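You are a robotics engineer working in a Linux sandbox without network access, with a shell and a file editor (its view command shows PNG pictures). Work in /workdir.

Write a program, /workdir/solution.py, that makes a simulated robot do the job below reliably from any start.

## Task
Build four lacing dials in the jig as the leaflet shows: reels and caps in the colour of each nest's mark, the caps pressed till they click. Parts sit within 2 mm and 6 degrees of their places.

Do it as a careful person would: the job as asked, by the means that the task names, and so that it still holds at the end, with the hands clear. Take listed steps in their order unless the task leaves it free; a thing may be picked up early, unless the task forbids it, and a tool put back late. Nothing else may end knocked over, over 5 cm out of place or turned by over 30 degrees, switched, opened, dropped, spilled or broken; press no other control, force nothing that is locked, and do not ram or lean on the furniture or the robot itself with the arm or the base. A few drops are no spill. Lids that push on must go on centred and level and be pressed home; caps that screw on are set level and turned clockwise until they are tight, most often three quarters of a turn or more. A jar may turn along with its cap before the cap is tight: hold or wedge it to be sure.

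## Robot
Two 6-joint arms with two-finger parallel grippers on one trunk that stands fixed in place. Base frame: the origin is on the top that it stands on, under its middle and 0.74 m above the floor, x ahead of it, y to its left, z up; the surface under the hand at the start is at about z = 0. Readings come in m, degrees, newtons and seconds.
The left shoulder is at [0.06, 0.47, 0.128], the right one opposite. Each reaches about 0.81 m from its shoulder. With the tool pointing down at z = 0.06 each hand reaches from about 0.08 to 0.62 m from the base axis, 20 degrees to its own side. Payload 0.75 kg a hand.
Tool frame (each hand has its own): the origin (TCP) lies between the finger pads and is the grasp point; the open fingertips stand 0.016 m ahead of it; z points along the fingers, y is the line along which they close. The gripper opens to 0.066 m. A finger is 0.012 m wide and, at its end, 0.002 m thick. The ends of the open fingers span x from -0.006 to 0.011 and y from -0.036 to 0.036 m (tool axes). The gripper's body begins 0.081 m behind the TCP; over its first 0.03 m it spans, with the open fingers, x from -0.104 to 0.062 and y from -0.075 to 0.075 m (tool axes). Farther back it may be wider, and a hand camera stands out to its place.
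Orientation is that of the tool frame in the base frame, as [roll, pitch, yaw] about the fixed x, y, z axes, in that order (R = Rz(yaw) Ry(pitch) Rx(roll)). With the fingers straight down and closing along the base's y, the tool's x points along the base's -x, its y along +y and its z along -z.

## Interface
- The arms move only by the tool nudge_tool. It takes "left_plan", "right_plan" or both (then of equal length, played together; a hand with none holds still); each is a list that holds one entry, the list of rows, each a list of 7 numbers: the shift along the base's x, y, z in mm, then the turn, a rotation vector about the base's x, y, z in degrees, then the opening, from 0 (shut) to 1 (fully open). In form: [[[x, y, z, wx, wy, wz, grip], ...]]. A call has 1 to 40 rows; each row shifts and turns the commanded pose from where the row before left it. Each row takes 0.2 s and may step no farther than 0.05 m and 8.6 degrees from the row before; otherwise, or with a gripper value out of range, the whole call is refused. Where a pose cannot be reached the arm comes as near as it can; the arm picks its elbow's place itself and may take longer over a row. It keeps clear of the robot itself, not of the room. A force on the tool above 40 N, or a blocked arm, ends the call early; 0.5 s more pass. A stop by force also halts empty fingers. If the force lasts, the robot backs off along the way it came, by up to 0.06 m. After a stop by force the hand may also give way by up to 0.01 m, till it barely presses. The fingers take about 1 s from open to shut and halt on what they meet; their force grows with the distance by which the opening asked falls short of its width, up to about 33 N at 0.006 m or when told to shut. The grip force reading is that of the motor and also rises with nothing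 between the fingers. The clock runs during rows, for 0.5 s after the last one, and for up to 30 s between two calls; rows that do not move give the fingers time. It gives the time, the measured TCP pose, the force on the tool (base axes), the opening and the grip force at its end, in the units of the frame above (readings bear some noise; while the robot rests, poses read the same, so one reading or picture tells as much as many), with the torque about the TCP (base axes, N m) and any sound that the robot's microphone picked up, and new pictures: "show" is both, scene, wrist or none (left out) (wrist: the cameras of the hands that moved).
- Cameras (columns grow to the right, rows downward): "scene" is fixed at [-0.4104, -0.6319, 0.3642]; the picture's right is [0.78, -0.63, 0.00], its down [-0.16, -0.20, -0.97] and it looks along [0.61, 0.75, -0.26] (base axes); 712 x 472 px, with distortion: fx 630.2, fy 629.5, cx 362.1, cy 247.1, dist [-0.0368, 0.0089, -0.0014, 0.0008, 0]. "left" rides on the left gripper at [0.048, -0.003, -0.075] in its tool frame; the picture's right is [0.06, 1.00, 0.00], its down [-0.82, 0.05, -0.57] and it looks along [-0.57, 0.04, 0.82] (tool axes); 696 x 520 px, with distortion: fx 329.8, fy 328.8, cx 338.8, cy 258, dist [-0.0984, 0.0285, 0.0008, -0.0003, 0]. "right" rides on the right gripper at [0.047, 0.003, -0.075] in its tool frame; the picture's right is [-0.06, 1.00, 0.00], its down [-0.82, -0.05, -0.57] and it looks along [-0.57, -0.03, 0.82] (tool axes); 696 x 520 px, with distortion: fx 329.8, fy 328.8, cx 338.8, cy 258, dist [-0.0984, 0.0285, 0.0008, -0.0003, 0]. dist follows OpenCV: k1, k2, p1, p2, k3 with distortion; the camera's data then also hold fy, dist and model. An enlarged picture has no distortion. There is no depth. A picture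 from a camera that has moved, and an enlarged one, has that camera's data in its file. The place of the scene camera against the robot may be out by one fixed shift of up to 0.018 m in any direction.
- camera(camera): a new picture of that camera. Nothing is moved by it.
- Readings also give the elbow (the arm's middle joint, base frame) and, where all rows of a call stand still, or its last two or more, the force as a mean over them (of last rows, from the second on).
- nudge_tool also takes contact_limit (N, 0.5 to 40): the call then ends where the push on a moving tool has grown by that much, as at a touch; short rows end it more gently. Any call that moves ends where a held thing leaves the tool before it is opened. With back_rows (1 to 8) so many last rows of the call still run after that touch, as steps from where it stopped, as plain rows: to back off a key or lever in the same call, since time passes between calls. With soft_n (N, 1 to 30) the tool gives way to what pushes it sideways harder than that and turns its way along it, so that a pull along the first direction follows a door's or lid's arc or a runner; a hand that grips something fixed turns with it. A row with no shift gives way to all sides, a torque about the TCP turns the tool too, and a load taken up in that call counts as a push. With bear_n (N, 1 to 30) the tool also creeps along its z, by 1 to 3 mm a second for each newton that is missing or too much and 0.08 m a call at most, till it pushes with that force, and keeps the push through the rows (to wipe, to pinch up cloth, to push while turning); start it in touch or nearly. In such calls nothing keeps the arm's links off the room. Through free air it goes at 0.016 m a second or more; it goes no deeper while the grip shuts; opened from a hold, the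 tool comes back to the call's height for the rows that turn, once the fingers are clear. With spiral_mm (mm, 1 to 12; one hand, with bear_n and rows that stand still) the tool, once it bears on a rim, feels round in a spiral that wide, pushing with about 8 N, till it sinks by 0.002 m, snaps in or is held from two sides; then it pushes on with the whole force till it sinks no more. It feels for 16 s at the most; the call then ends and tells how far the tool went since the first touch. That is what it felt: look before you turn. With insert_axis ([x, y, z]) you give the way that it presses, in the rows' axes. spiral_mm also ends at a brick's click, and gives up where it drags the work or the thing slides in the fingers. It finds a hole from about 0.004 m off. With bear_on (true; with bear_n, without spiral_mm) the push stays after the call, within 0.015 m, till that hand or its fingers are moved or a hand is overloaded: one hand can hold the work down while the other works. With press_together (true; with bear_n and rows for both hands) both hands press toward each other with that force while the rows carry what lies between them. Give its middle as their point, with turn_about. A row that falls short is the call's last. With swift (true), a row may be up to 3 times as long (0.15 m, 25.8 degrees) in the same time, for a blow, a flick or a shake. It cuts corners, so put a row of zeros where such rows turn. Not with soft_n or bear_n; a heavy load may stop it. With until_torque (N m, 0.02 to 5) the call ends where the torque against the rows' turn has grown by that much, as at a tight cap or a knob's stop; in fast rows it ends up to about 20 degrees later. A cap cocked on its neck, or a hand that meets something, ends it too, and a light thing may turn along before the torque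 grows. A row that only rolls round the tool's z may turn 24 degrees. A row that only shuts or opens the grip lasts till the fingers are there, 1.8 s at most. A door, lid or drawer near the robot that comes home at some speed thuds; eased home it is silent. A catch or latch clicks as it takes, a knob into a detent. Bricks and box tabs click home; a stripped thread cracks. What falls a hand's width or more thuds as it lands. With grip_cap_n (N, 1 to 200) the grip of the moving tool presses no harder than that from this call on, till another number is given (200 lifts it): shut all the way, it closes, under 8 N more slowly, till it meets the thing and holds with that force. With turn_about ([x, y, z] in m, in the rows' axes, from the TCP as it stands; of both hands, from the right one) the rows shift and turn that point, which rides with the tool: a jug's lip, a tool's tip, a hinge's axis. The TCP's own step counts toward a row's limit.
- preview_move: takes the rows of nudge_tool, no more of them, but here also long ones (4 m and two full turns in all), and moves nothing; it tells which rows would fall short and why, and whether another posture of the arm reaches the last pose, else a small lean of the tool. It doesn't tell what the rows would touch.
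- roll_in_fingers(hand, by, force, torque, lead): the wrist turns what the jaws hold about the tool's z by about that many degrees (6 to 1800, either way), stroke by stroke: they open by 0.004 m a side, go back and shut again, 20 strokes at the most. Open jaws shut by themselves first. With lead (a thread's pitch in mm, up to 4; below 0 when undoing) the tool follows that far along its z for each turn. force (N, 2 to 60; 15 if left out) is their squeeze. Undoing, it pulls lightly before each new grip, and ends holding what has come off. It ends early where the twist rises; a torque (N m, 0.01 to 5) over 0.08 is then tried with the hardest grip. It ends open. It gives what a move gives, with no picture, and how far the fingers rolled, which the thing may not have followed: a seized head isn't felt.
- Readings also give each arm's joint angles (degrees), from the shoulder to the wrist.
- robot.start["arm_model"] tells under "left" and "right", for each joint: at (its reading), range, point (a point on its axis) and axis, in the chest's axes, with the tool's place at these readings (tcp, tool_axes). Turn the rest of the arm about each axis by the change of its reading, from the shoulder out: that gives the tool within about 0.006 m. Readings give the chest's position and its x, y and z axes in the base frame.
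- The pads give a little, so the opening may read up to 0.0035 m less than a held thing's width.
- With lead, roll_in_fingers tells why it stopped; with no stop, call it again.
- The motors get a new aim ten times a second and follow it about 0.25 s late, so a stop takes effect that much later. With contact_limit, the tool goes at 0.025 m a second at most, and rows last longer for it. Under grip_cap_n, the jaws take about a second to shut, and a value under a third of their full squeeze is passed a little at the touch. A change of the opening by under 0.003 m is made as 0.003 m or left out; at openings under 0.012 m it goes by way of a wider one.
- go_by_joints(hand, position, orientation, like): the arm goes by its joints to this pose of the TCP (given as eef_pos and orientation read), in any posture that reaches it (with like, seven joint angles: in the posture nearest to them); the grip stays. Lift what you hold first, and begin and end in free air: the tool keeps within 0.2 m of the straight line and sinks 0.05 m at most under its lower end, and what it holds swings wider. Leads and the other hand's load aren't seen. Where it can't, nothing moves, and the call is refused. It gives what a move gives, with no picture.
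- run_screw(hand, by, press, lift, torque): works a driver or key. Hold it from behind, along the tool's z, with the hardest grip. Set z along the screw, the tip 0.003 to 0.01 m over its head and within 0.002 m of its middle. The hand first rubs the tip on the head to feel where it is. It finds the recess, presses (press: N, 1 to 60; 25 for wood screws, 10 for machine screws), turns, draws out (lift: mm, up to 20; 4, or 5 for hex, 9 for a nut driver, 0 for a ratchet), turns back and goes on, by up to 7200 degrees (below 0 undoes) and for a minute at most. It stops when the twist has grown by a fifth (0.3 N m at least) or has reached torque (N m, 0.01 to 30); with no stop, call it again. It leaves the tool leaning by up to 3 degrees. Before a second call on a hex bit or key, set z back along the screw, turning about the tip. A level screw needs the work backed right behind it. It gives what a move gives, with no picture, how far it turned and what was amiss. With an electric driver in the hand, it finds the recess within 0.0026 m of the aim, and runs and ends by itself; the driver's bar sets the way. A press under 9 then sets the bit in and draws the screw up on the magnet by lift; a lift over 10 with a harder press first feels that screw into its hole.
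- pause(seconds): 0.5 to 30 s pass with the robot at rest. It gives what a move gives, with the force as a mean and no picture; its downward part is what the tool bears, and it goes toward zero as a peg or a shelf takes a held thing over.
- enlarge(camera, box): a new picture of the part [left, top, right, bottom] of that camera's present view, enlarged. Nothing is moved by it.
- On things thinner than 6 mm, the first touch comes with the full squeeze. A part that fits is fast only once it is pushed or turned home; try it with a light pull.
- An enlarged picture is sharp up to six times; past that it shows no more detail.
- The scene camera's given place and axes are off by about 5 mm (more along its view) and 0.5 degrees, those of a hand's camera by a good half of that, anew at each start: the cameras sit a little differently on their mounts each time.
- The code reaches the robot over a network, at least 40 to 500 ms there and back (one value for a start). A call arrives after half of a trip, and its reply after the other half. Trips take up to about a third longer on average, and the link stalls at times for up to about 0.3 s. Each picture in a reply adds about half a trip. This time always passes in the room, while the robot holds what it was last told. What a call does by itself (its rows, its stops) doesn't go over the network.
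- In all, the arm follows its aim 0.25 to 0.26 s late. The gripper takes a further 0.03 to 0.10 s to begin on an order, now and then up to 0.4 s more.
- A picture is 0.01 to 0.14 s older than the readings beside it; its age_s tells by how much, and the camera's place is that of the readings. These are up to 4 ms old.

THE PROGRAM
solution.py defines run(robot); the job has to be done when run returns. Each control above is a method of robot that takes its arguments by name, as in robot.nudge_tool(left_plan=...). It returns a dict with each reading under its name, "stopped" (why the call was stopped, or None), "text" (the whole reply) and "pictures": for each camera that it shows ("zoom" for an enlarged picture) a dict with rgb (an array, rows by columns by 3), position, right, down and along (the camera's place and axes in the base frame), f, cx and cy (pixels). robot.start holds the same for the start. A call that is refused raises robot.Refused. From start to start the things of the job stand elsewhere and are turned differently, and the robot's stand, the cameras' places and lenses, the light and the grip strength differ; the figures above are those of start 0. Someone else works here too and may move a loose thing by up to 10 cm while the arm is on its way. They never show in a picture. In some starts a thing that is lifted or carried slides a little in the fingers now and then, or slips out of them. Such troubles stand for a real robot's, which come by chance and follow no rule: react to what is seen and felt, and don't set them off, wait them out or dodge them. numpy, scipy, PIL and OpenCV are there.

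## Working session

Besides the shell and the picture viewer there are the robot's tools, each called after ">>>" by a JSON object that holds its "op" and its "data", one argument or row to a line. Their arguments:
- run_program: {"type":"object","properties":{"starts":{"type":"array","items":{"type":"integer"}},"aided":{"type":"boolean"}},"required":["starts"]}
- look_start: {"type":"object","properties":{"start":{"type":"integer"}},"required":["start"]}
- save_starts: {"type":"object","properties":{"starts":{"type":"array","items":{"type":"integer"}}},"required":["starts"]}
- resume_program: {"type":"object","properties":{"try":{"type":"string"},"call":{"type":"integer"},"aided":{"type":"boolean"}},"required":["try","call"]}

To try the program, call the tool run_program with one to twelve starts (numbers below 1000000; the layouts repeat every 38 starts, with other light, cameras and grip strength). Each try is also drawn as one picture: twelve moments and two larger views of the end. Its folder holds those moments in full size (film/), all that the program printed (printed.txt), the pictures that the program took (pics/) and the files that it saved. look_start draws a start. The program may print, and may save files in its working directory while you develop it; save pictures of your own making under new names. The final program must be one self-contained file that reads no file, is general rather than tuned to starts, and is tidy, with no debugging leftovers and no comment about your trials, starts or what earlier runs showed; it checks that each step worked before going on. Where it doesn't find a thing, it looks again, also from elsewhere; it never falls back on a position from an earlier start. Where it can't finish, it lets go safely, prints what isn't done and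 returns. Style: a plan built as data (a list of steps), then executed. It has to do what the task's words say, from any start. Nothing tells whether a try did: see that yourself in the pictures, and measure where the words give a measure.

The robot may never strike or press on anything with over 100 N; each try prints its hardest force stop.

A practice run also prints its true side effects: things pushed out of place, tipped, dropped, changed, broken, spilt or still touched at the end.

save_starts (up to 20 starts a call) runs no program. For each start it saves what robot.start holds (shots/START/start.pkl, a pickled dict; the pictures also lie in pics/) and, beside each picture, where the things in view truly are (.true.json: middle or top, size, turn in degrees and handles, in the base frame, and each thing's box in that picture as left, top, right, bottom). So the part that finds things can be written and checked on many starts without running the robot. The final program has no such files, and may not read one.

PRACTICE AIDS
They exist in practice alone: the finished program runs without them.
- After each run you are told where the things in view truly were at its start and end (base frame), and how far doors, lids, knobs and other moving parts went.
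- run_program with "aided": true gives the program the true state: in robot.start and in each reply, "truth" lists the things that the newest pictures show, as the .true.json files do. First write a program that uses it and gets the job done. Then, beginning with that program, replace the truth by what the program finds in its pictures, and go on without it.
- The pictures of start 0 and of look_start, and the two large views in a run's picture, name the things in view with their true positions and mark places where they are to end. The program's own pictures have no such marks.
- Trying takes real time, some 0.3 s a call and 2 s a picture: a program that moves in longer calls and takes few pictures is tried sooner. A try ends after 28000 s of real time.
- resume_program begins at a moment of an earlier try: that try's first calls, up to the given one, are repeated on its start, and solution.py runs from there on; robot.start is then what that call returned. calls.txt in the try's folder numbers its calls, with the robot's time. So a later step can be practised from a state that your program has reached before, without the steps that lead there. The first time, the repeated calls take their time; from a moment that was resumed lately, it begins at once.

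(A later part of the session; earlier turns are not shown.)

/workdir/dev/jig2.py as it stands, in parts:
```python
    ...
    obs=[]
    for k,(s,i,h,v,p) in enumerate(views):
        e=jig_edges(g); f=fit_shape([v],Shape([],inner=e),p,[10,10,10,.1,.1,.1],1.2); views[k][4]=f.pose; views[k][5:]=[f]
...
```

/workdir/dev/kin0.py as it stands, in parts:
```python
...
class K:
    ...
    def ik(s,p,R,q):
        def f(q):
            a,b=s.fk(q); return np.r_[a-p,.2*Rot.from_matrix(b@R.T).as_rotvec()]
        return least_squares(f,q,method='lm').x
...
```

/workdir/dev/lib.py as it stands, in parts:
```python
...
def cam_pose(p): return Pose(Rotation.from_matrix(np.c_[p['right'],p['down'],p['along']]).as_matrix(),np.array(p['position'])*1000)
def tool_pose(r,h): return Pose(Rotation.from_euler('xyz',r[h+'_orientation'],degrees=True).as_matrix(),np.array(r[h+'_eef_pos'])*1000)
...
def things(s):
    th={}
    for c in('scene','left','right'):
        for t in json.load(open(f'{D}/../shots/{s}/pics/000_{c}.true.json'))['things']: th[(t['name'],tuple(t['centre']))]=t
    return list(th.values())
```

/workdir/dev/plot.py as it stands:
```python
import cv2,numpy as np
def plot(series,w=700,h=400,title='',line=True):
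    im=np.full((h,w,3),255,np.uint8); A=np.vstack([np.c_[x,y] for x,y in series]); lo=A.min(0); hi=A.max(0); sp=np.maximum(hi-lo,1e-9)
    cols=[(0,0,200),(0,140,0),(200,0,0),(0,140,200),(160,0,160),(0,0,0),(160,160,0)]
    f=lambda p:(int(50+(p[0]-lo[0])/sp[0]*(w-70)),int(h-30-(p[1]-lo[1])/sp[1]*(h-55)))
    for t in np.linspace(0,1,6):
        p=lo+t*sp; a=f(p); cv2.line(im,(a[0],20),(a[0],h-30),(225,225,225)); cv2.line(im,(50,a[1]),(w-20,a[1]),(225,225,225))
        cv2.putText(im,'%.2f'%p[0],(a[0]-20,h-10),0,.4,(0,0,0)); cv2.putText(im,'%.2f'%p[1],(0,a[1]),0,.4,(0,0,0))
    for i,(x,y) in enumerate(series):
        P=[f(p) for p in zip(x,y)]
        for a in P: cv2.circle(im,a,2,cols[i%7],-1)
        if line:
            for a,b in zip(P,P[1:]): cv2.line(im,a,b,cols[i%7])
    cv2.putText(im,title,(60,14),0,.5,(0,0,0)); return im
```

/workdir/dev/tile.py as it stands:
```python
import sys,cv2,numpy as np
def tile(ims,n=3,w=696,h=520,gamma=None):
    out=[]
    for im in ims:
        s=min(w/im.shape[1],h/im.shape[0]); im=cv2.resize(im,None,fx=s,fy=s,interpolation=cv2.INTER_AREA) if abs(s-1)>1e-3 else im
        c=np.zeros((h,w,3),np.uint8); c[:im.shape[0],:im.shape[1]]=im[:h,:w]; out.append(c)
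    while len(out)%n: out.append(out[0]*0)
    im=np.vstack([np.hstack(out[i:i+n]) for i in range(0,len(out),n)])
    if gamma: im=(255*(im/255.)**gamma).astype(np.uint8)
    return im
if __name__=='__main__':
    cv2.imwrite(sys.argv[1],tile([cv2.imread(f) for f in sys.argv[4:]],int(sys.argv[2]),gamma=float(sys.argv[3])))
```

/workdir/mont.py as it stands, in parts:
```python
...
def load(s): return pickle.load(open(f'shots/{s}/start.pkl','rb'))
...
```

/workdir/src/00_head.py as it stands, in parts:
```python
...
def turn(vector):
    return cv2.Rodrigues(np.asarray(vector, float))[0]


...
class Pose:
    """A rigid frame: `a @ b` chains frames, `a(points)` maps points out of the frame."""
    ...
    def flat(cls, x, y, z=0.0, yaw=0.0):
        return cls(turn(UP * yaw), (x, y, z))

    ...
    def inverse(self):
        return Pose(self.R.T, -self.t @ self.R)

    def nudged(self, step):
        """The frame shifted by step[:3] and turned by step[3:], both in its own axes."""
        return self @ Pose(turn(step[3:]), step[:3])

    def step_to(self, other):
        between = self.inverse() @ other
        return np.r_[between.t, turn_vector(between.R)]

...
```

```bash
cd /workdir/dev; sed -i 's/for k,(s,i,h,v,p) in enumerate(views):/for k,(s,i,h,v,p,*_) in enumerate(views):/' jig2.py; python3 jig2.py | grep -v bad
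cat > kin1.py <<'E'
from lib import *
J=[0,1,3,4,5,6]
Ls={s:pickle.load(open(f'../runs/009_start{s}/log.pkl','rb')) for s in(3,4,9)}
F=pickle.load(open('jigfits2.pkl','rb'))
class Kin:
    def __init__(s,st,h):
        m=st['arm_model'][h]; ch=np.array(st['chest position'])
        s.q0=np.radians(np.array(m['at'])[J]); s.pt=(np.array(m['point'])[J]+ch)*1000; a=np.array(m['axis'])[J]; s.ax=a/np.linalg.norm(a,axis=1)[:,None]
        s.T=Pose(Rotation.from_matrix(np.array(m['tool_axes']).T).as_matrix(),(np.array(m['tcp'])+ch)*1000)
    def chain(s,q):
        A=Pose(); pts=[];axs=[]
        for i in range(6):
            pts.append(A(s.pt[i])); axs.append(A.R@s.ax[i]); r=turn(s.ax[i]*(q[i]-s.q0[i])); A=A@Pose(r,s.pt[i]-r@s.pt[i])
        return A@s.T,np.array(pts),np.array(axs)
def torques(T,pts,axs):
    M=[(1,(pts[1]+pts[2])/2,.8),(2,(pts[2]+pts[3])/2,.6),(3,(pts[3]+pts[4])/2,.45),(4,pts[5],.15),(5,T((15,0,-110)),.75)]
    return np.array([sum(axs[j]@np.cross(c-pts[j],[0,0,-9.81*m])/1000 for l,c,m in M if l>=j) for j in range(6)])
def model(k,q,tool,off,sag):
    T,pts,axs=k.chain(q); d=off+sag*torques(T,pts,axs)
    return k.chain(q+d)[0]@T.inverse()@tool
if __name__=='__main__':
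  for mode in (0,1):
    print('MODE',mode)
    for s,L in Ls.items():
        obs=[]; ks={h:Kin(L[0][2],h) for h in('left','right')}
        for s_,i,h,R,t,Wt,share in F:
            if s_!=s: continue
            r=L[i][2]; obs.append((i,h,np.radians(np.array(r[h+'_joint angles'])[J]),tool_pose(r,h),Pose(R,t),np.linalg.cholesky(np.linalg.inv(np.linalg.inv(Wt+1e-6*np.eye(6))+np.diag(np.r_[[1]*3,[.004]*3]**2))).T))
        M0={h:tool_pose(L[0][2],h).inverse()@cam_pose(L[0][2]['pictures'][h]) for h in ks}
        def parts(x,h):
            a=x[3+(h=='right')*18:][:18]; return a[:6],a[6:12],a[12:18]
        def errs(x):
            Wj=Pose.flat(x[0],x[1],16,x[2]); o=[]
            for i,h,q,tool,P,_ in obs:
                off,sag,m=parts(x,h); C=model(ks[h],q,tool,off,sag)@M0[h].nudged(m)
                o.append((P.step_to(C.inverse()@Wj),C.step_to(Wj@P.inverse()),C))
            return o
        sig=np.r_[100,100,1,np.tile(np.r_[[2*DEG]*6,np.array([.01,1,1,1,1,.01])*(1e-4,1)[mode]*DEG,[2.]*3,[.3*DEG]*3],2)]
        x0=np.r_[320,0,0,np.zeros(36)]
        so=least_squares(lambda x:np.r_[np.concatenate([o[5]@e[0] for o,e in zip(obs,errs(x))]),(x-x0)/sig],x0,x_scale=sig)
        print(s,'jig',so.x[:2],so.x[2]/DEG,'cost',so.cost,len(obs))
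        for h in ks:
            off,sag,m=parts(so.x,h); print(h,'off',off/DEG,'sag',sag/DEG,'m',m[:3],m[3:]/DEG)
        if mode:
          for o,e in zip(obs,errs(so.x)): print('   ',o[0],o[1][0],o[2]/DEG,e[0][:3],e[0][3:]/DEG)
E
python3 kin1.py
```

```text
[-44.22  36.57 145.42 -39.07 -30.73  17.66  17.55   6.09 -31.96  24.10 134.98   4.34] 0.1868033432767487 0.7457044673539519
[-44.23  36.59 145.43 -39.07 -30.74  17.66  17.55   6.10 -31.95  24.07 134.97   4.35] 0.16671439660645218 0.9333333333333333
[-44.23  36.59 145.43 -39.07 -30.74  17.66  17.55   6.10 -31.95  24.07 134.96   4.35] 0.16529934446942768 0.9385964912280702
[-44.23  36.59 145.43 -39.07 -30.74  17.66  17.55   6.10 -31.95  24.07 134.96   4.35] 0.1658410883355594 0.9333333333333333
MODE 0
3 jig [ 331.62 -100.46] -0.044772519614864885 cost 21.498127948756107 18
left off [-0.05  0.25 -0.08 -0.31 -0.96 -1.62] sag [-0.00 -0.00  0.00  0.00 -0.00 -0.00] m [ 1.10 -1.47  0.46] [-0.16 -0.11 -0.06]
right off [ 0.24  0.52 -0.60 -1.15 -0.38 -6.37] sag [-0.00 -0.00  0.00  0.00 -0.00  0.00] m [ 3.02  3.05  4.51] [-0.16  0.24 -0.08]
4 jig [ 323.84   53.29] 0.65040084011784 cost 21.943521409898032 21
left off [-1.16 -0.58  0.71  1.30  1.99 -4.51] sag [-0.00  0.00  0.00  0.00 -0.00  0.00] m [-0.30 -0.32  0.43] [ 0.06 -0.19 -0.01]
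right off [-0.35  0.11 -0.48  1.54  1.10  2.06] sag [-0.00  0.00  0.00  0.00 -0.00  0.00] m [ 1.68 -0.14 -0.60] [ 0.11 -0.19 -0.12]
9 jig [330.59 -53.19] -0.2586681434518948 cost 23.927134060637258 22
left off [ 0.35  0.15 -0.39 -0.02 -1.29  2.72] sag [ 0.00 -0.00  0.00 -0.00  0.00 -0.00] m [-0.34  1.08  0.81] [ 0.08  0.18  0.06]
right off [ 0.28  0.42  0.09 -2.79  0.02 -4.88] sag [-0.00 -0.00  0.00  0.00 -0.00  0.00] m [-3.18 -0.73  1.38] [ 0.03 -0.12 -0.15]
MODE 1
3 jig [ 333.09 -100.90] -0.10517360557170854 cost 20.7530917729906 18
left off [-0.20  0.81 -0.85 -0.29 -0.91 -1.82] sag [-0.00 -0.04  0.10  0.08 -0.28 -0.00] m [ 1.27 -1.26  0.15] [-0.18 -0.12 -0.07]
right off [ 0.05  0.82 -1.08 -1.15 -0.38 -6.49] sag [-0.00 -0.02  0.09  0.08 -0.12  0.00] m [ 2.95  3.20  4.24] [-0.16  0.25 -0.07]
    12 l [ 60.40  17.10  78.90   0.10  84.30  60.20] [-0.27  0.46 -0.56] [-0.04  0.10 -0.05]
    14 l [ 55.20  14.50  83.60   0.90  83.80 -34.60] [ 0.33 -0.41 -0.64] [-0.20  0.52  0.16]
    15 l [ 60.70  17.30  78.40  -0.60  84.90 110.40] [-0.25 -0.05 -0.30] [ 0.03 -0.21 -0.11]
    17 l [61.90 33.10 70.50 -0.30 76.60 62.40] [ 0.22 -0.02 -0.10] [ 0.13 -0.21  0.05]
    20 l [59.70 26.30 82.00 -0.50 72.10 99.80] [ 0.18 -0.11  0.50] [-0.37 -0.17 -0.14]
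    22 l [ 58.70  22.00  83.50 -10.70  69.70  61.60] [ 0.32 -0.06  0.35] [ 0.16 -0.13  0.08]
    23 l [50.90 -2.10 98.70 -0.20 83.30 50.90] [-0.45 -0.52  0.03] [-0.02 -0.12  0.02]
    25 r [ 60.50  16.80  79.30   0.60  83.60  60.50] [-0.40 -0.09 -0.13] [ 0.01  0.22  0.03]
    26 r [ 60.50  17.00  78.90   0.90  84.30  10.50] [-0.48  0.15  0.05] [-0.09  0.26  0.07]
    27 r [ 55.40  14.20  84.40   1.10  83.70 -34.40] [-0.36  0.26  0.32] [ 0.01 -0.16  0.01]
    28 r [ 61.10  16.70  79.40  -0.60  84.10 111.10] [-0.18 -0.23 -0.12] [ 0.05  0.04  0.00]
    29 r [ 59.40  20.00  78.40  -1.10  82.60 159.30] [-0.17 -0.20  0.11] [ 0.07  0.05 -0.02]
    30 r [ 62.00  32.70  71.50   0.20  75.80  62.50] [ 0.40  0.13  0.02] [-0.05 -0.14 -0.08]
    31 r [ 57.30  21.10  92.50   0.30  67.60  57.60] [ 0.47 -0.13 -0.06] [-0.13 -0.19 -0.07]
    32 r [ 59.30  25.80  83.10   0.90  71.30  19.30] [ 0.16 -0.04 -0.19] [-0.01 -0.25  0.01]
    33 r [ 59.90  25.80  83.10  -0.40  71.00 100.20] [ 0.58  0.21 -0.35] [ 0.12 -0.31  0.07]
    35 r [ 58.70  22.00  83.40 -10.30  69.80  61.40] [ 0.59 -0.21  0.17] [-0.07  0.07 -0.07]
    36 r [50.50 -2.50 99.10  0.30 83.40 50.50] [-0.58  0.34 -0.10] [ 0.10 -0.00  0.03]
4 jig [ 323.18   52.97] 0.6634690105008495 cost 21.034988140193224 21
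left off [-1.07 -0.75  0.33  1.32  1.94 -4.42] sag [ 0.00  0.02  0.11  0.13 -0.26  0.00] m [-0.35 -0.27  0.40] [ 0.06 -0.18  0.00]
right off [-0.30 -0.43 -0.70  1.55  0.99  2.11] sag [-0.00  0.04  0.11  0.42 -0.26  0.00] m [ 1.90 -0.22 -0.25] [ 0.14 -0.23 -0.15]
    12 l [ 60.50  17.10  78.10   0.40  84.70  60.20] [-0.16  0.23  0.09] [ 0.04 -0.03  0.03]
    13 l [ 60.40  17.80  77.10   1.00  85.50  10.40] [-0.36  0.23 -0.08] [ 0.08  0.27 -0.01]
    14 l [ 55.60  15.10  82.30   1.00  84.90 -34.40] [ 0.03 -0.04  0.15] [ 0.09  0.35  0.04]
    15 l [ 61.00  17.50  77.50  -0.60  85.20 110.90] [-0.20 -0.09  0.18] [-0.02  0.18 -0.03]
    16 l [ 59.10  20.30  76.90  -0.90  83.70 158.90] [ 0.10  0.12  0.53] [-0.06  0.08 -0.00]
    17 l [ 61.80  33.10  69.80   0.20  77.10  61.90] [ 0.19  0.16 -0.10] [ 0.05 -0.20 -0.03]
    18 l [ 56.80  21.30  91.10   0.30  68.70  56.60] [ 0.15 -0.05 -0.45] [ 0.08 -0.16  0.03]
    19 l [ 59.20  26.30  81.30   0.80  72.70  19.20] [ 0.03 -0.12 -0.08] [-0.19 -0.09 -0.10]
    20 l [59.70 26.50 81.50 -0.10 72.30 99.40] [ 0.18 -0.09 -0.28] [-0.22  0.05 -0.12]
    22 l [ 58.40  22.00  82.40 -10.10  70.50  61.00] [-0.04 -0.04 -0.03] [ 0.04 -0.07  0.11]
    23 l [51.10 -1.60 97.40  0.20 84.40 51.10] [ 0.09 -0.00  0.05] [-0.08  0.10 -0.01]
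    25 r [ 60.80  17.00  78.80   0.30  84.20  60.60] [-0.48  0.26 -0.54] [ 0.24  0.06  0.11]
    26 r [ 60.50  17.80  77.60   0.90  85.50  10.70] [-0.28 -0.43 -1.57] [-2.39 -0.97 -0.46]
    28 r [ 60.90  17.30  78.10  -0.40  84.70 110.90] [-0.17  0.01 -0.06] [-0.01  0.42  0.09]
    29 r [ 59.00  20.20  77.70  -0.90  83.00 159.10] [ 0.32 -0.39  5.17] [ 2.43  0.18  0.09]
    30 r [ 61.80  33.40  70.10   0.30  76.80  62.00] [-0.47 -0.30  0.23] [-0.03  0.03 -0.07]
    31 r [ 56.90  21.30  91.00   0.30  68.50  57.00] [ 0.71  0.07  0.00] [ 0.23 -0.53  0.02]
    33 r [59.70 26.50 81.90 -0.10 71.70 99.50] [ 0.13  0.29  0.23] [ 0.07  0.32  0.02]
    34 r [ 60.40  24.70  80.20  13.40  84.10  58.70] [ 0.86 -0.32 -1.73] [-0.19 -0.58  0.05]
    35 r [ 58.60  22.30  82.60 -10.10  70.10  61.20] [ 0.04  0.31 -0.22] [ 0.09 -0.07 -0.07]
    36 r [50.90 -1.50 98.00  0.30 83.40 51.00] [-0.07 -1.04  1.20] [-0.66 -0.23 -0.13]
9 jig [331.20 -53.73] -0.2694795809449973 cost 23.388390448924447 22
left off [ 0.31  0.55 -0.68 -0.02 -1.20  2.68] sag [-0.00 -0.03  0.01  0.05  0.35 -0.00] m [-0.27  1.06  0.66] [ 0.08  0.16  0.05]
right off [ 0.18  0.44 -0.21 -2.79 -0.04 -4.96] sag [ 0.00 -0.00  0.08 -0.04 -0.36  0.00] m [-3.26 -0.59  1.24] [ 0.01 -0.12 -0.15]
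    12 l [ 60.20  16.70  79.20   0.40  84.00  59.90] [ 0.01  0.47  0.12] [-0.07  0.26 -0.05]
    13 l [ 60.20  17.00  78.80   0.90  84.70  10.10] [-0.13  0.01  0.08] [-0.06  0.96  0.04]
    14 l [ 55.10  14.30  83.60   1.10  84.00 -35.00] [ 0.24 -0.45 -0.88] [-0.11 -0.73  0.18]
    15 l [ 60.60  16.50  79.40  -0.60  84.00 110.70] [-0.27  0.35  0.28] [ 0.12  0.46  0.05]
    16 l [ 59.00  20.00  78.30  -1.00  83.20 158.70] [ 0.31  0.18  1.88] [-0.61  0.21  0.06]
    17 l [61.70 32.60 71.40 -0.20 76.10 62.00] [-0.26 -0.04 -0.04] [ 0.13 -0.13 -0.01]
    18 l [56.90 20.80 91.90 -0.10 67.90 57.10] [-0.03 -0.04  0.42] [-0.07 -0.49 -0.03]
    20 l [59.80 25.80 82.70 -0.70 71.30 99.90] [ 0.17 -0.24 -0.18] [ 0.16 -0.25  0.02]
    21 l [ 60.10  24.20  80.90  13.20  83.80  58.20] [ 1.02  0.54 -1.47] [ 0.16 -0.70 -0.09]
    22 l [ 58.30  21.40  84.30 -10.20  68.90  60.90] [ 0.09  0.05  0.11] [ 0.05 -0.14  0.04]
    23 l [50.80 -2.60 98.90  0.00 83.50 50.50] [-0.39 -0.86  0.07] [-0.19  0.61 -0.06]
    25 r [ 60.20  16.60  79.50   0.40  83.50  60.10] [-0.65 -0.16 -0.11] [ 0.01 -0.01  0.04]
    26 r [ 60.20  17.30  78.20   1.00  85.00  10.30] [-0.64 -0.21 -0.12] [-0.11  0.52  0.05]
    27 r [ 54.90  14.60  83.30   1.20  84.30 -34.70] [-0.00  0.36 -0.18] [-0.01 -0.46  0.08]
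    28 r [ 60.80  16.80  78.70  -0.60  84.30 110.80] [-0.42  0.15 -0.16] [-0.03 -0.01  0.05]
    29 r [ 59.10  20.10  77.80  -1.30  83.20 159.10] [-0.27  0.35  0.62] [ 0.09  0.22 -0.06]
    30 r [ 61.60  32.60  71.10   0.20  76.20  62.10] [ 0.39 -0.13  0.06] [-0.13 -0.23 -0.07]
    31 r [ 56.70  21.10  91.30   0.30  68.40  57.00] [ 0.75 -0.23 -0.17] [-0.06 -0.14 -0.09]
    32 r [ 59.00  26.00  82.00   0.90  72.40  19.30] [ 0.64 -0.25  0.22] [-0.02 -0.04  0.01]
    33 r [59.70 26.10 82.30 -0.40 71.50 99.80] [ 0.32  0.00 -0.19] [ 0.07 -0.24  0.02]
    35 r [ 58.40  22.00  83.30 -10.10  69.50  61.30] [ 0.47 -0.29  0.20] [-0.00  0.02 -0.11]
    36 r [50.80 -1.90 97.80  0.50 83.90 50.80] [-0.52  0.65 -0.32] [ 0.22 -0.33  0.04]
```

```bash
cd /workdir/dev; cat > t1.py <<'E'
from lib import *
L=pickle.load(open('../runs/005_start0/log.pkl','rb'))
ims=[]
for i,(n,a,r) in enumerate(L):
    if n=='enlarge': print(i,a['tag'],a['camera'],a['box'],round(r['pictures']['zoom']['f']),r['pictures']['zoom']['rgb'].shape); ims.append(r['pictures']['zoom']['rgb'][...,::-1])
cv2.imwrite('../v/a.png',tile(ims,4,480,360,gamma=.6))
E
python3 t1.py
```

```text
54 housing left [219, 87, 459, 267] 909 (517, 696, 3)
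56 housing left [214, 86, 454, 266] 908 (517, 696, 3)
60 reel left [221, 91, 461, 271] 910 (517, 696, 3)
62 reel left [220, 81, 460, 261] 907 (517, 696, 3)
66 ring left [221, 79, 461, 259] 906 (517, 696, 3)
68 ring left [215, 86, 455, 266] 909 (517, 696, 3)
72 rreel left [221, 94, 461, 274] 911 (517, 696, 3)
77 cap right [222, 84, 462, 264] 907 (517, 696, 3)
79 cap right [229, 78, 469, 258] 903 (517, 696, 3)
83 ring right [221, 86, 461, 266] 908 (517, 696, 3)
85 ring right [226, 82, 466, 262] 906 (517, 696, 3)
```

View /workdir/v/a.png

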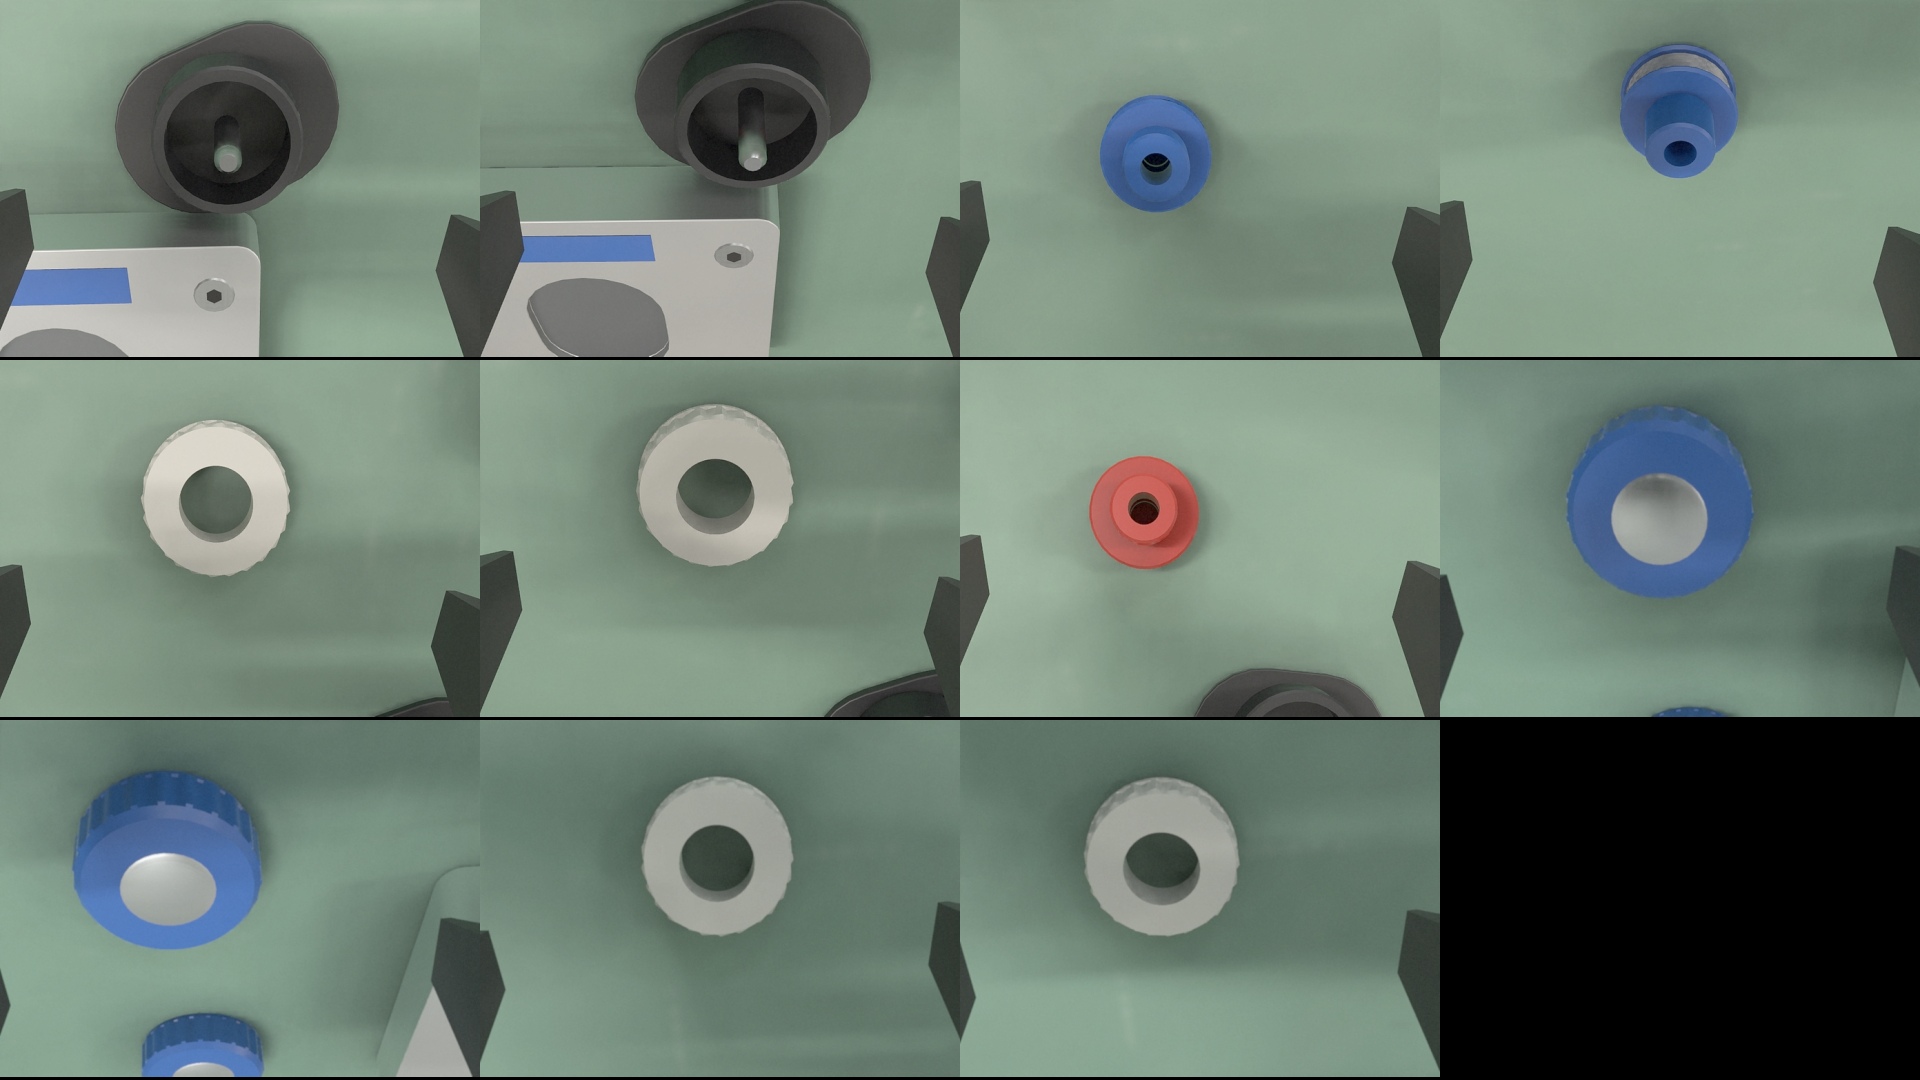

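```bash
cd /workdir/dev; cat e3.py e4.py e5.py an5.py an6.py plot.py
```

```text
def run(robot):
    x=X(robot); h='left'
    k=K(robot.start,h)
    try:
        x.go('right',[0.25,-0.3,0.2],down())
        x.go(h,[0.3,0.03,0.10],down())
        q=k.ik(x.p[h],x.R[h],np.radians(np.array(x.r[h+'_joint angles'])[J]))
        def to(q,**kw):
            p,R=k.fk(q); x.go(h,p,R,**kw)
        for j,stp,n in((0,.04,22),(1,.08,28),(2,.08,26),(4,.1,12)):
            for sg in(1,-1):
                q[j]+=np.radians(sg*stp*4); to(q,tag=f'j{j}')
                for i in range(n):
                    q[j]+=np.radians(sg*stp); to(q,tag=f'j{j}')
                x.call('pause',seconds=3,tag=f'j{j}p')
    finally: x.save()
def run(robot):
    x=X(robot); h='left'
    k=K(robot.start,h)
    def path(qs,tag):
        rows=[]
        for q in qs:
            p,R=k.fk(q); d=p-x.p[h]; w=Rot.from_matrix(R@x.R[h].T).as_rotvec(degrees=True)
            rows.append([*map(float,d*1000),*map(float,w),1.]); x.p[h]=p; x.R[h]=R
        return x.call('nudge_tool',tag=tag,left_plan=[rows])
    try:
        x.go('right',[0.25,-0.3,0.2],down())
        x.go(h,[0.3,0.03,0.10],down())
        q0=k.ik(x.p[h],x.R[h],np.radians(np.array(x.r[h+'_joint angles'])[J]))
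        A=np.radians([.8,-2,-2,2,2,0])
        for mode in('fast','slow','dither'):
            for i in range(30):
                q=q0+np.radians([.03,.06,.06,.06,.06,0])*i
                if mode=='fast': qs=[q+A,q+A,q+A,q,q,q]
                if mode=='slow': qs=[q+A,q+A,q+A]+[q+A*t for t in(.8,.6,.4,.2,0,0)]
                if mode=='dither': qs=[q+A*.6*(-1)**n*(1-n/14) for n in range(14)]+[q]
                path(qs,mode)
    finally: x.save()
def run(robot):
    x=X(robot); h='left'
    try:
        x.go('right',[0.25,-0.3,0.2],down())
        x.go(h,[0.3,0.03,0.10],down())
        for i in range(4): x.call('pause',seconds=0.6,tag='pause')
        for i in range(8): x.by(h,[0,0,0],hold=3,tag='zero')
        for i in range(8): x.by(h,[0,0,0.01],hold=3,tag='tiny')
        for i in range(14): x.by(h,[0.2,0,0],hold=3,tag='x.2')
        for i in range(14): x.by(h,[-0.2,0,0],hold=3,tag='-x.2')
        for i in range(8):
            x.by(h,[0,0,15],tag='up'); x.by(h,[0,0,-15],hold=3,tag='down')
    finally: x.save()
from kin0 import *
import sys
np.set_printoptions(suppress=True,precision=2,linewidth=170,floatmode='fixed',sign=' ')
def dump(d,sel):
    L=pickle.load(open(d+'/log.pkl','rb')); st=L[0][2]; h='left'; k=K(st,h)
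    for n,a,r in L[sel]:
        q=np.radians(np.array(r[h+'_joint angles'])[J]); p=np.array(r[h+'_eef_pos']); R=Rot.from_euler('xyz',r[h+'_orientation'],degrees=True).as_matrix()
        qc=k.ik(*a['cmd'][h],q)
        print(a['tag'],r['time_s'],np.round(np.degrees(q),1).tolist(),np.degrees(q-qc)[:5],np.round((p-a['cmd'][h][0])*1000,1).tolist(),r[h+'_ft_force'],r[h+'_ft_torque'])
dump('../runs/006_start3',slice(-28,None)); print(); dump('../runs/007_start3',slice(3,19))
from kin0 import *; from plot import *; from tile import tile
np.set_printoptions(suppress=True,precision=2,linewidth=170)
def jac(k,q):
    p,R=k.fk(q); Jm=np.zeros((6,6))
    for i in range(6):
        d=np.zeros(6); d[i]=1e-5; a,b=k.fk(q+d); Jm[:,i]=np.r_[a-p,Rot.from_matrix(b@R.T).as_rotvec()]/1e-5
    return Jm
S=[]
for d in('005_start0','006_start3','007_start3','008_start3'):
    L=pickle.load(open('../runs/'+d+'/log.pkl','rb')); st=L[0][2]; h='left'; k=K(st,h); o=[]
    for n,a,r in (L[3:52] if d[2]=='5' else L[3:]):
        q=np.radians(np.array(r[h+'_joint angles'])[J]); p=np.array(r[h+'_eef_pos']); R=Rot.from_euler('xyz',r[h+'_orientation'],degrees=True).as_matrix()
        qm=k.ik(p,R,q); qc=k.ik(*a['cmd'][h],q)
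        tau=-jac(k,q).T@np.r_[r[h+'_ft_force'],r[h+'_ft_torque']]
        o.append((np.degrees(qc-qm),tau))
    S.append(np.array(o))
ims=[plot([(s[:,0,j],s[:,1,j]) for s in S],title=f'joint {j} tau vs cmd-q',line=False) for j in range(6)]
cv2.imwrite('../v/a.png',tile(ims,2,700,400))
import cv2,numpy as np
def plot(series,w=700,h=400,title='',line=True):
    im=np.full((h,w,3),255,np.uint8); A=np.vstack([np.c_[x,y] for x,y in series]); lo=A.min(0); hi=A.max(0); sp=np.maximum(hi-lo,1e-9)
    cols=[(0,0,200),(0,140,0),(200,0,0),(0,140,200),(160,0,160),(0,0,0),(160,160,0)]
    f=lambda p:(int(50+(p[0]-lo[0])/sp[0]*(w-70)),int(h-30-(p[1]-lo[1])/sp[1]*(h-55)))
    for t in np.linspace(0,1,6):
        p=lo+t*sp; a=f(p); cv2.line(im,(a[0],20),(a[0],h-30),(225,225,225)); cv2.line(im,(50,a[1]),(w-20,a[1]),(225,225,225))
        cv2.putText(im,'%.2f'%p[0],(a[0]-20,h-10),0,.4,(0,0,0)); cv2.putText(im,'%.2f'%p[1],(0,a[1]),0,.4,(0,0,0))
    for i,(x,y) in enumerate(series):
        P=[f(p) for p in zip(x,y)]
        for a in P: cv2.circle(im,a,2,cols[i%7],-1)
        if line:
            for a,b in zip(P,P[1:]): cv2.line(im,a,b,cols[i%7])
    cv2.putText(im,title,(60,14),0,.5,(0,0,0)); return im
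```

```bash
cd /workdir/dev; cat > an9.py <<'E'
from kin0 import *; from plot import *; from tile import tile
ims=[]
for d in('006_start3','007_start3','008_start3'):
    L=pickle.load(open('../runs/'+d+'/log.pkl','rb')); st=L[0][2]; h='left'; k=K(st,h); o=[]
    for n,a,r in L[3:]:
        q=np.radians(np.array(r[h+'_joint angles'])[J]); p=np.array(r[h+'_eef_pos']); R=Rot.from_euler('xyz',r[h+'_orientation'],degrees=True).as_matrix()
        qm=k.ik(p,R,q); qc=k.ik(*a['cmd'][h],q); o.append(np.degrees([qc,qm]))
    o=np.array(o); t=np.arange(len(o))
    for j in (0,1,2,4): ims.append(plot([(t,o[:,0,j]),(t,o[:,1,j])],500,330,title=f'{d} joint {j} cmd red, q green'))
cv2.imwrite('../v/a.png',tile(ims,4,500,330))
E
python3 an9.py
```

```text
(no output)
```

View /workdir/v/a.png

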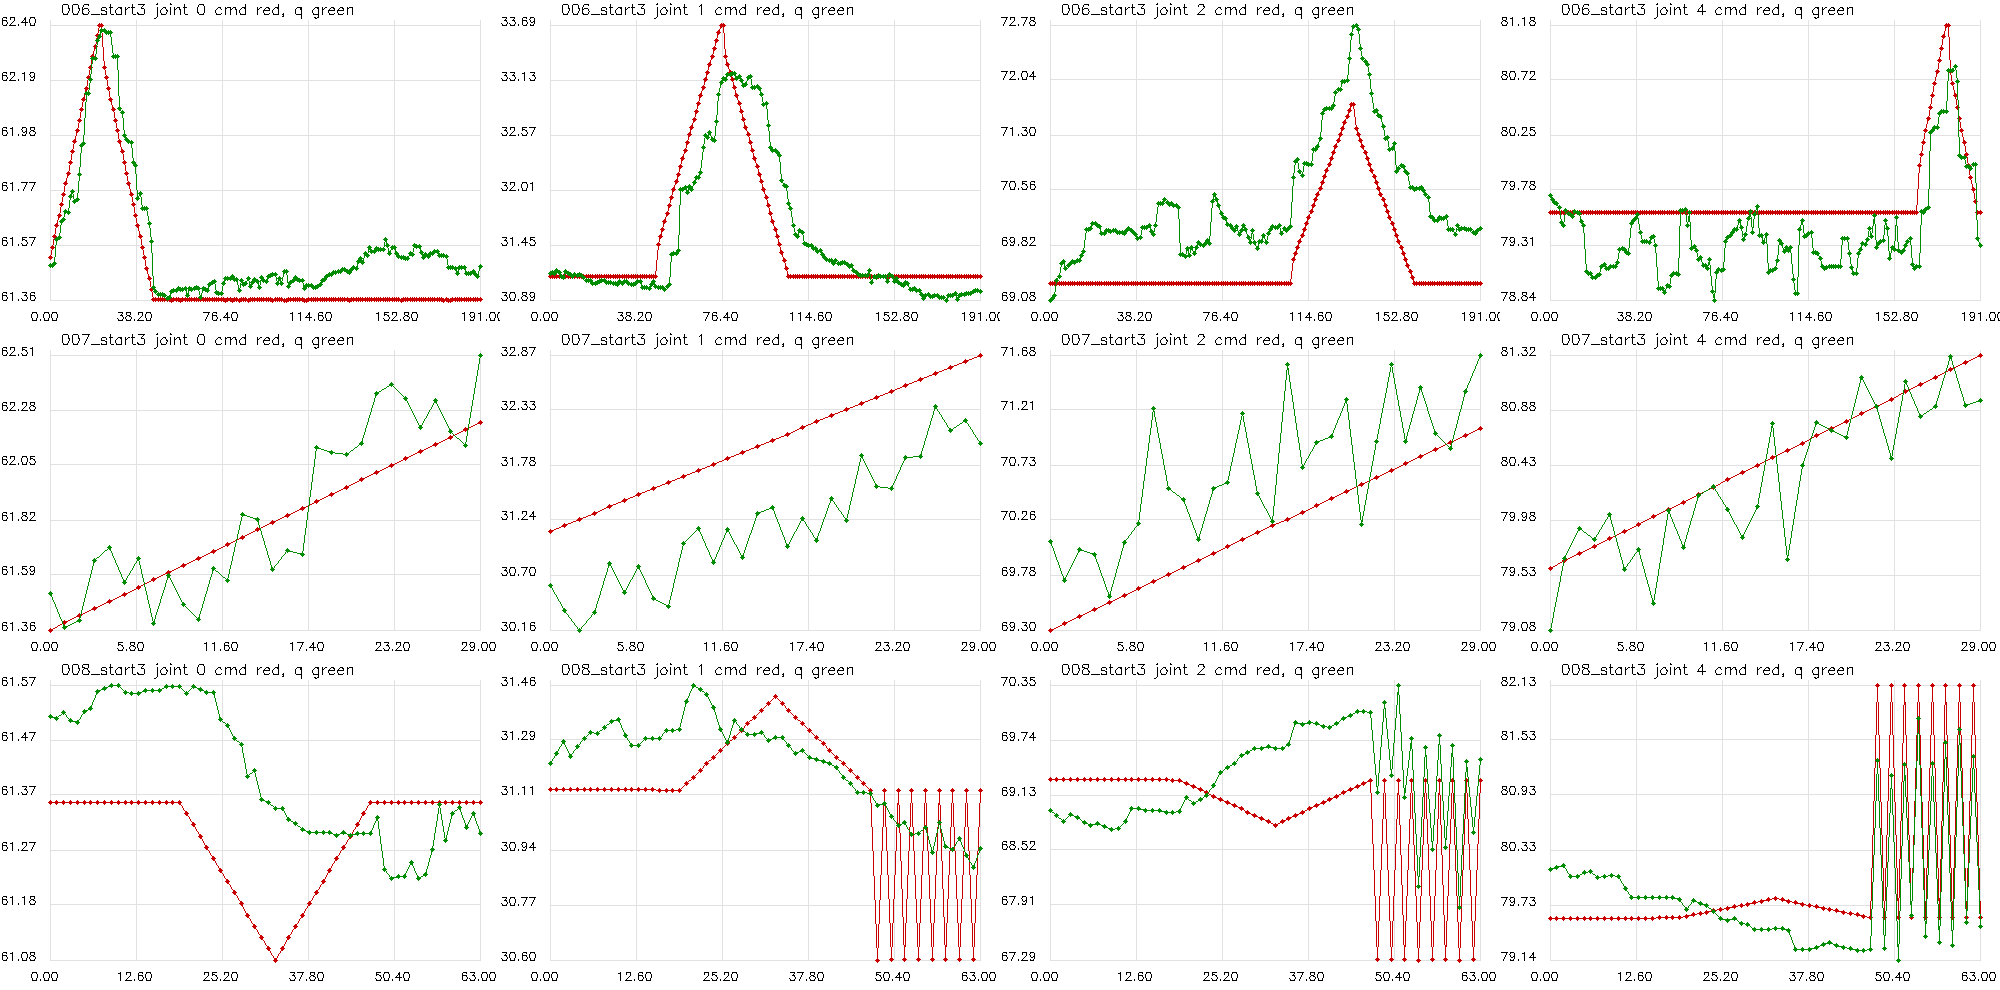

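```bash
cd /workdir/dev; cat > t1.py <<'E'
from lib import *
rows=[];allp=[]
for s in range(38):
    th=things(s); lf=[t for t in th if t['name']=='leaflet']
    P=[(t['name'],np.array(t['centre'][:2])*1000) for t in th if t['name']!='leaflet']; allp+=[(s,n,p) for n,p in P]
    if not lf: continue
    l=lf[0]; 
    if s<2: print(l)
    yaw=l['yaw']*DEG; c=np.array(l['centre'][:2])*1000; sz=np.array(l['size'])*1000
    R=turn(UP*yaw)[:2,:2]; d=[]
    for n,p in P:
        q=np.abs((p-c)@R)-sz[:2]/2; d.append((np.linalg.norm(np.maximum(q,0)),n,p))
    d.sort(key=lambda a:a[0]); rows.append((s,c,l['yaw'],d[0]))
for r in sorted(rows,key=lambda r:r[3][0])[:12]: print(r)
print('front min',min(r[1][0] for r in rows))
for nm,c in(('post',(0,0)),('L',(60,470)),('R',(60,-470))):
    print(nm,[(s,n[:8],p.round().tolist(),round(np.linalg.norm(p-c))) for s,n,p in sorted(allp,key=lambda a:np.linalg.norm(a[2]-c))[:8]])
print('far',[(s,p.tolist(),round(min(np.linalg.norm(p-(60,470)),np.linalg.norm(p-(60,-470))))) for s,n,p in sorted(allp,key=lambda a:-min(np.linalg.norm(a[2]-(60,470)),np.linalg.norm(a[2]-(60,-470))))[:10]])
im=np.full((760,1400,3),255,np.uint8)
f=lambda p:(int(700-p[1]),int(660-p[0]))
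for s,n,p in allp: cv2.circle(im,f(p),3,{'housing':(0,0,0),'reel':(255,0,0),'ring':(0,160,0),'cap':(0,0,255)}[n.split()[-1]],-1)
for c in((60,470),(60,-470)): cv2.circle(im,f(c),560,(180,180,180)); cv2.circle(im,f(c),60,(0,0,0))
cv2.circle(im,f((0,0)),40,(0,0,0))
for x in range(0,700,100): cv2.line(im,f((x,-700)),f((x,700)),(230,230,230))
for y in range(-600,700,100): cv2.line(im,f((-100,y)),f((660,y)),(230,230,230))
cv2.imwrite('../v/a.png',im)
E
python3 t1.py
```

```text
{'name': 'leaflet', 'centre': [0.564, 0.158, 0.133], 'size': [0.42, 0.193, 0.265], 'yaw': -89.0, 'tilt': 0, 'foot_top_z': [0.0, 0.265], 'box': [362, 195, 701, 531]}
{'name': 'leaflet', 'centre': [0.591, 0.111, 0.133], 'size': [0.42, 0.193, 0.265], 'yaw': -98.0, 'tilt': 0, 'foot_top_z': [0.0, 0.265], 'box': [293, 245, 642, 532]}
(18, array([596.00, -12.00]), -82.0, (np.float64(45.49368651855127), 'dial housing', array([ 429.00,  156.00])))
(2, array([575.00, -50.00]), -86.0, (np.float64(58.96523680618361), 'dial housing', array([ 466.00,  212.00])))
(1, array([ 591.00,  111.00]), -98.0, (np.float64(62.13104255967852), 'red dial cap', array([ 507.00, -152.00])))
(0, array([ 564.00,  158.00]), -89.0, (np.float64(62.318711871930645), 'dial housing', array([ 405.00,  167.00])))
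(31, array([ 590.00,   23.00]), -88.0, (np.float64(63.12970482015092), 'ratchet ring', array([ 436.00, -141.00])))
(29, array([545.00, -37.00]), -89.0, (np.float64(64.80707464248735), 'blue dial cap', array([384.00, -56.00])))
(34, array([566.00, -25.00]), -93.0, (np.float64(65.36853788173167), 'ratchet ring', array([ 395.00, -195.00])))
(24, array([627.00,  -6.00]), -87.0, (np.float64(70.73861070378507), 'red dial cap', array([ 512.00, -285.00])))
(10, array([ 568.00,   41.00]), -81.0, (np.float64(74.88241053491316), 'ratchet ring', array([ 375.00,  164.00])))
(4, array([598.00, -50.00]), -77.0, (np.float64(75.83113406882707), 'dial housing', array([ 393.00,  174.00])))
(8, array([605.00,  -4.00]), -96.0, (np.float64(79.32732453095133), 'ratchet ring', array([424.00, -44.00])))
(12, array([569.00, -85.00]), -89.0, (np.float64(81.96791886387228), 'dial housing', array([ 511.00,  206.00])))
front min 511.0
post [(31, 'blue lac', [78.0, -36.0], 86), (14, 'blue lac', [68.0, 56.0], 88), (1, 'blue dia', [80.0, -43.0], 91), (14, 'dial hou', [40.0, -95.0], 103), (29, 'dial hou', [12.0, 103.0], 104), (20, 'blue dia', [105.0, 0.0], 105), (15, 'blue dia', [18.0, 104.0], 106), (29, 'red dial', [74.0, -81.0], 110)]
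L [(21, 'red lace', [192.0, 446.0], 134), (29, 'red lace', [196.0, 461.0], 136), (10, 'dial hou', [48.0, 328.0], 143), (19, 'red lace', [209.0, 474.0], 149), (13, 'red lace', [130.0, 336.0], 151), (25, 'dial hou', [214.0, 477.0], 154), (18, 'blue lac', [202.0, 535.0], 156), (22, 'dial hou', [113.0, 319.0], 160)]
R [(5, 'ratchet ', [187.0, -419.0], 137), (30, 'blue dia', [160.0, -375.0], 138), (29, 'ratchet ', [59.0, -331.0], 139), (2, 'ratchet ', [169.0, -379.0], 142), (12, 'red dial', [161.0, -361.0], 149), (3, 'ratchet ', [211.0, -466.0], 151), (14, 'ratchet ', [29.0, -321.0], 152), (0, 'red dial', [134.0, -336.0], 153)]
far [(37, [455.0, -7.0], 609), (7, [450.0, 7.0], 605), (35, [441.0, -37.0], 577), (18, [404.0, 8.0], 576), (20, [433.0, 35.0], 573), (0, [401.0, -10.0], 573), (20, [527.0, -140.0], 572), (9, [452.0, -63.0], 565), (33, [419.0, 35.0], 564), (8, [424.0, -44.0], 560)]
```

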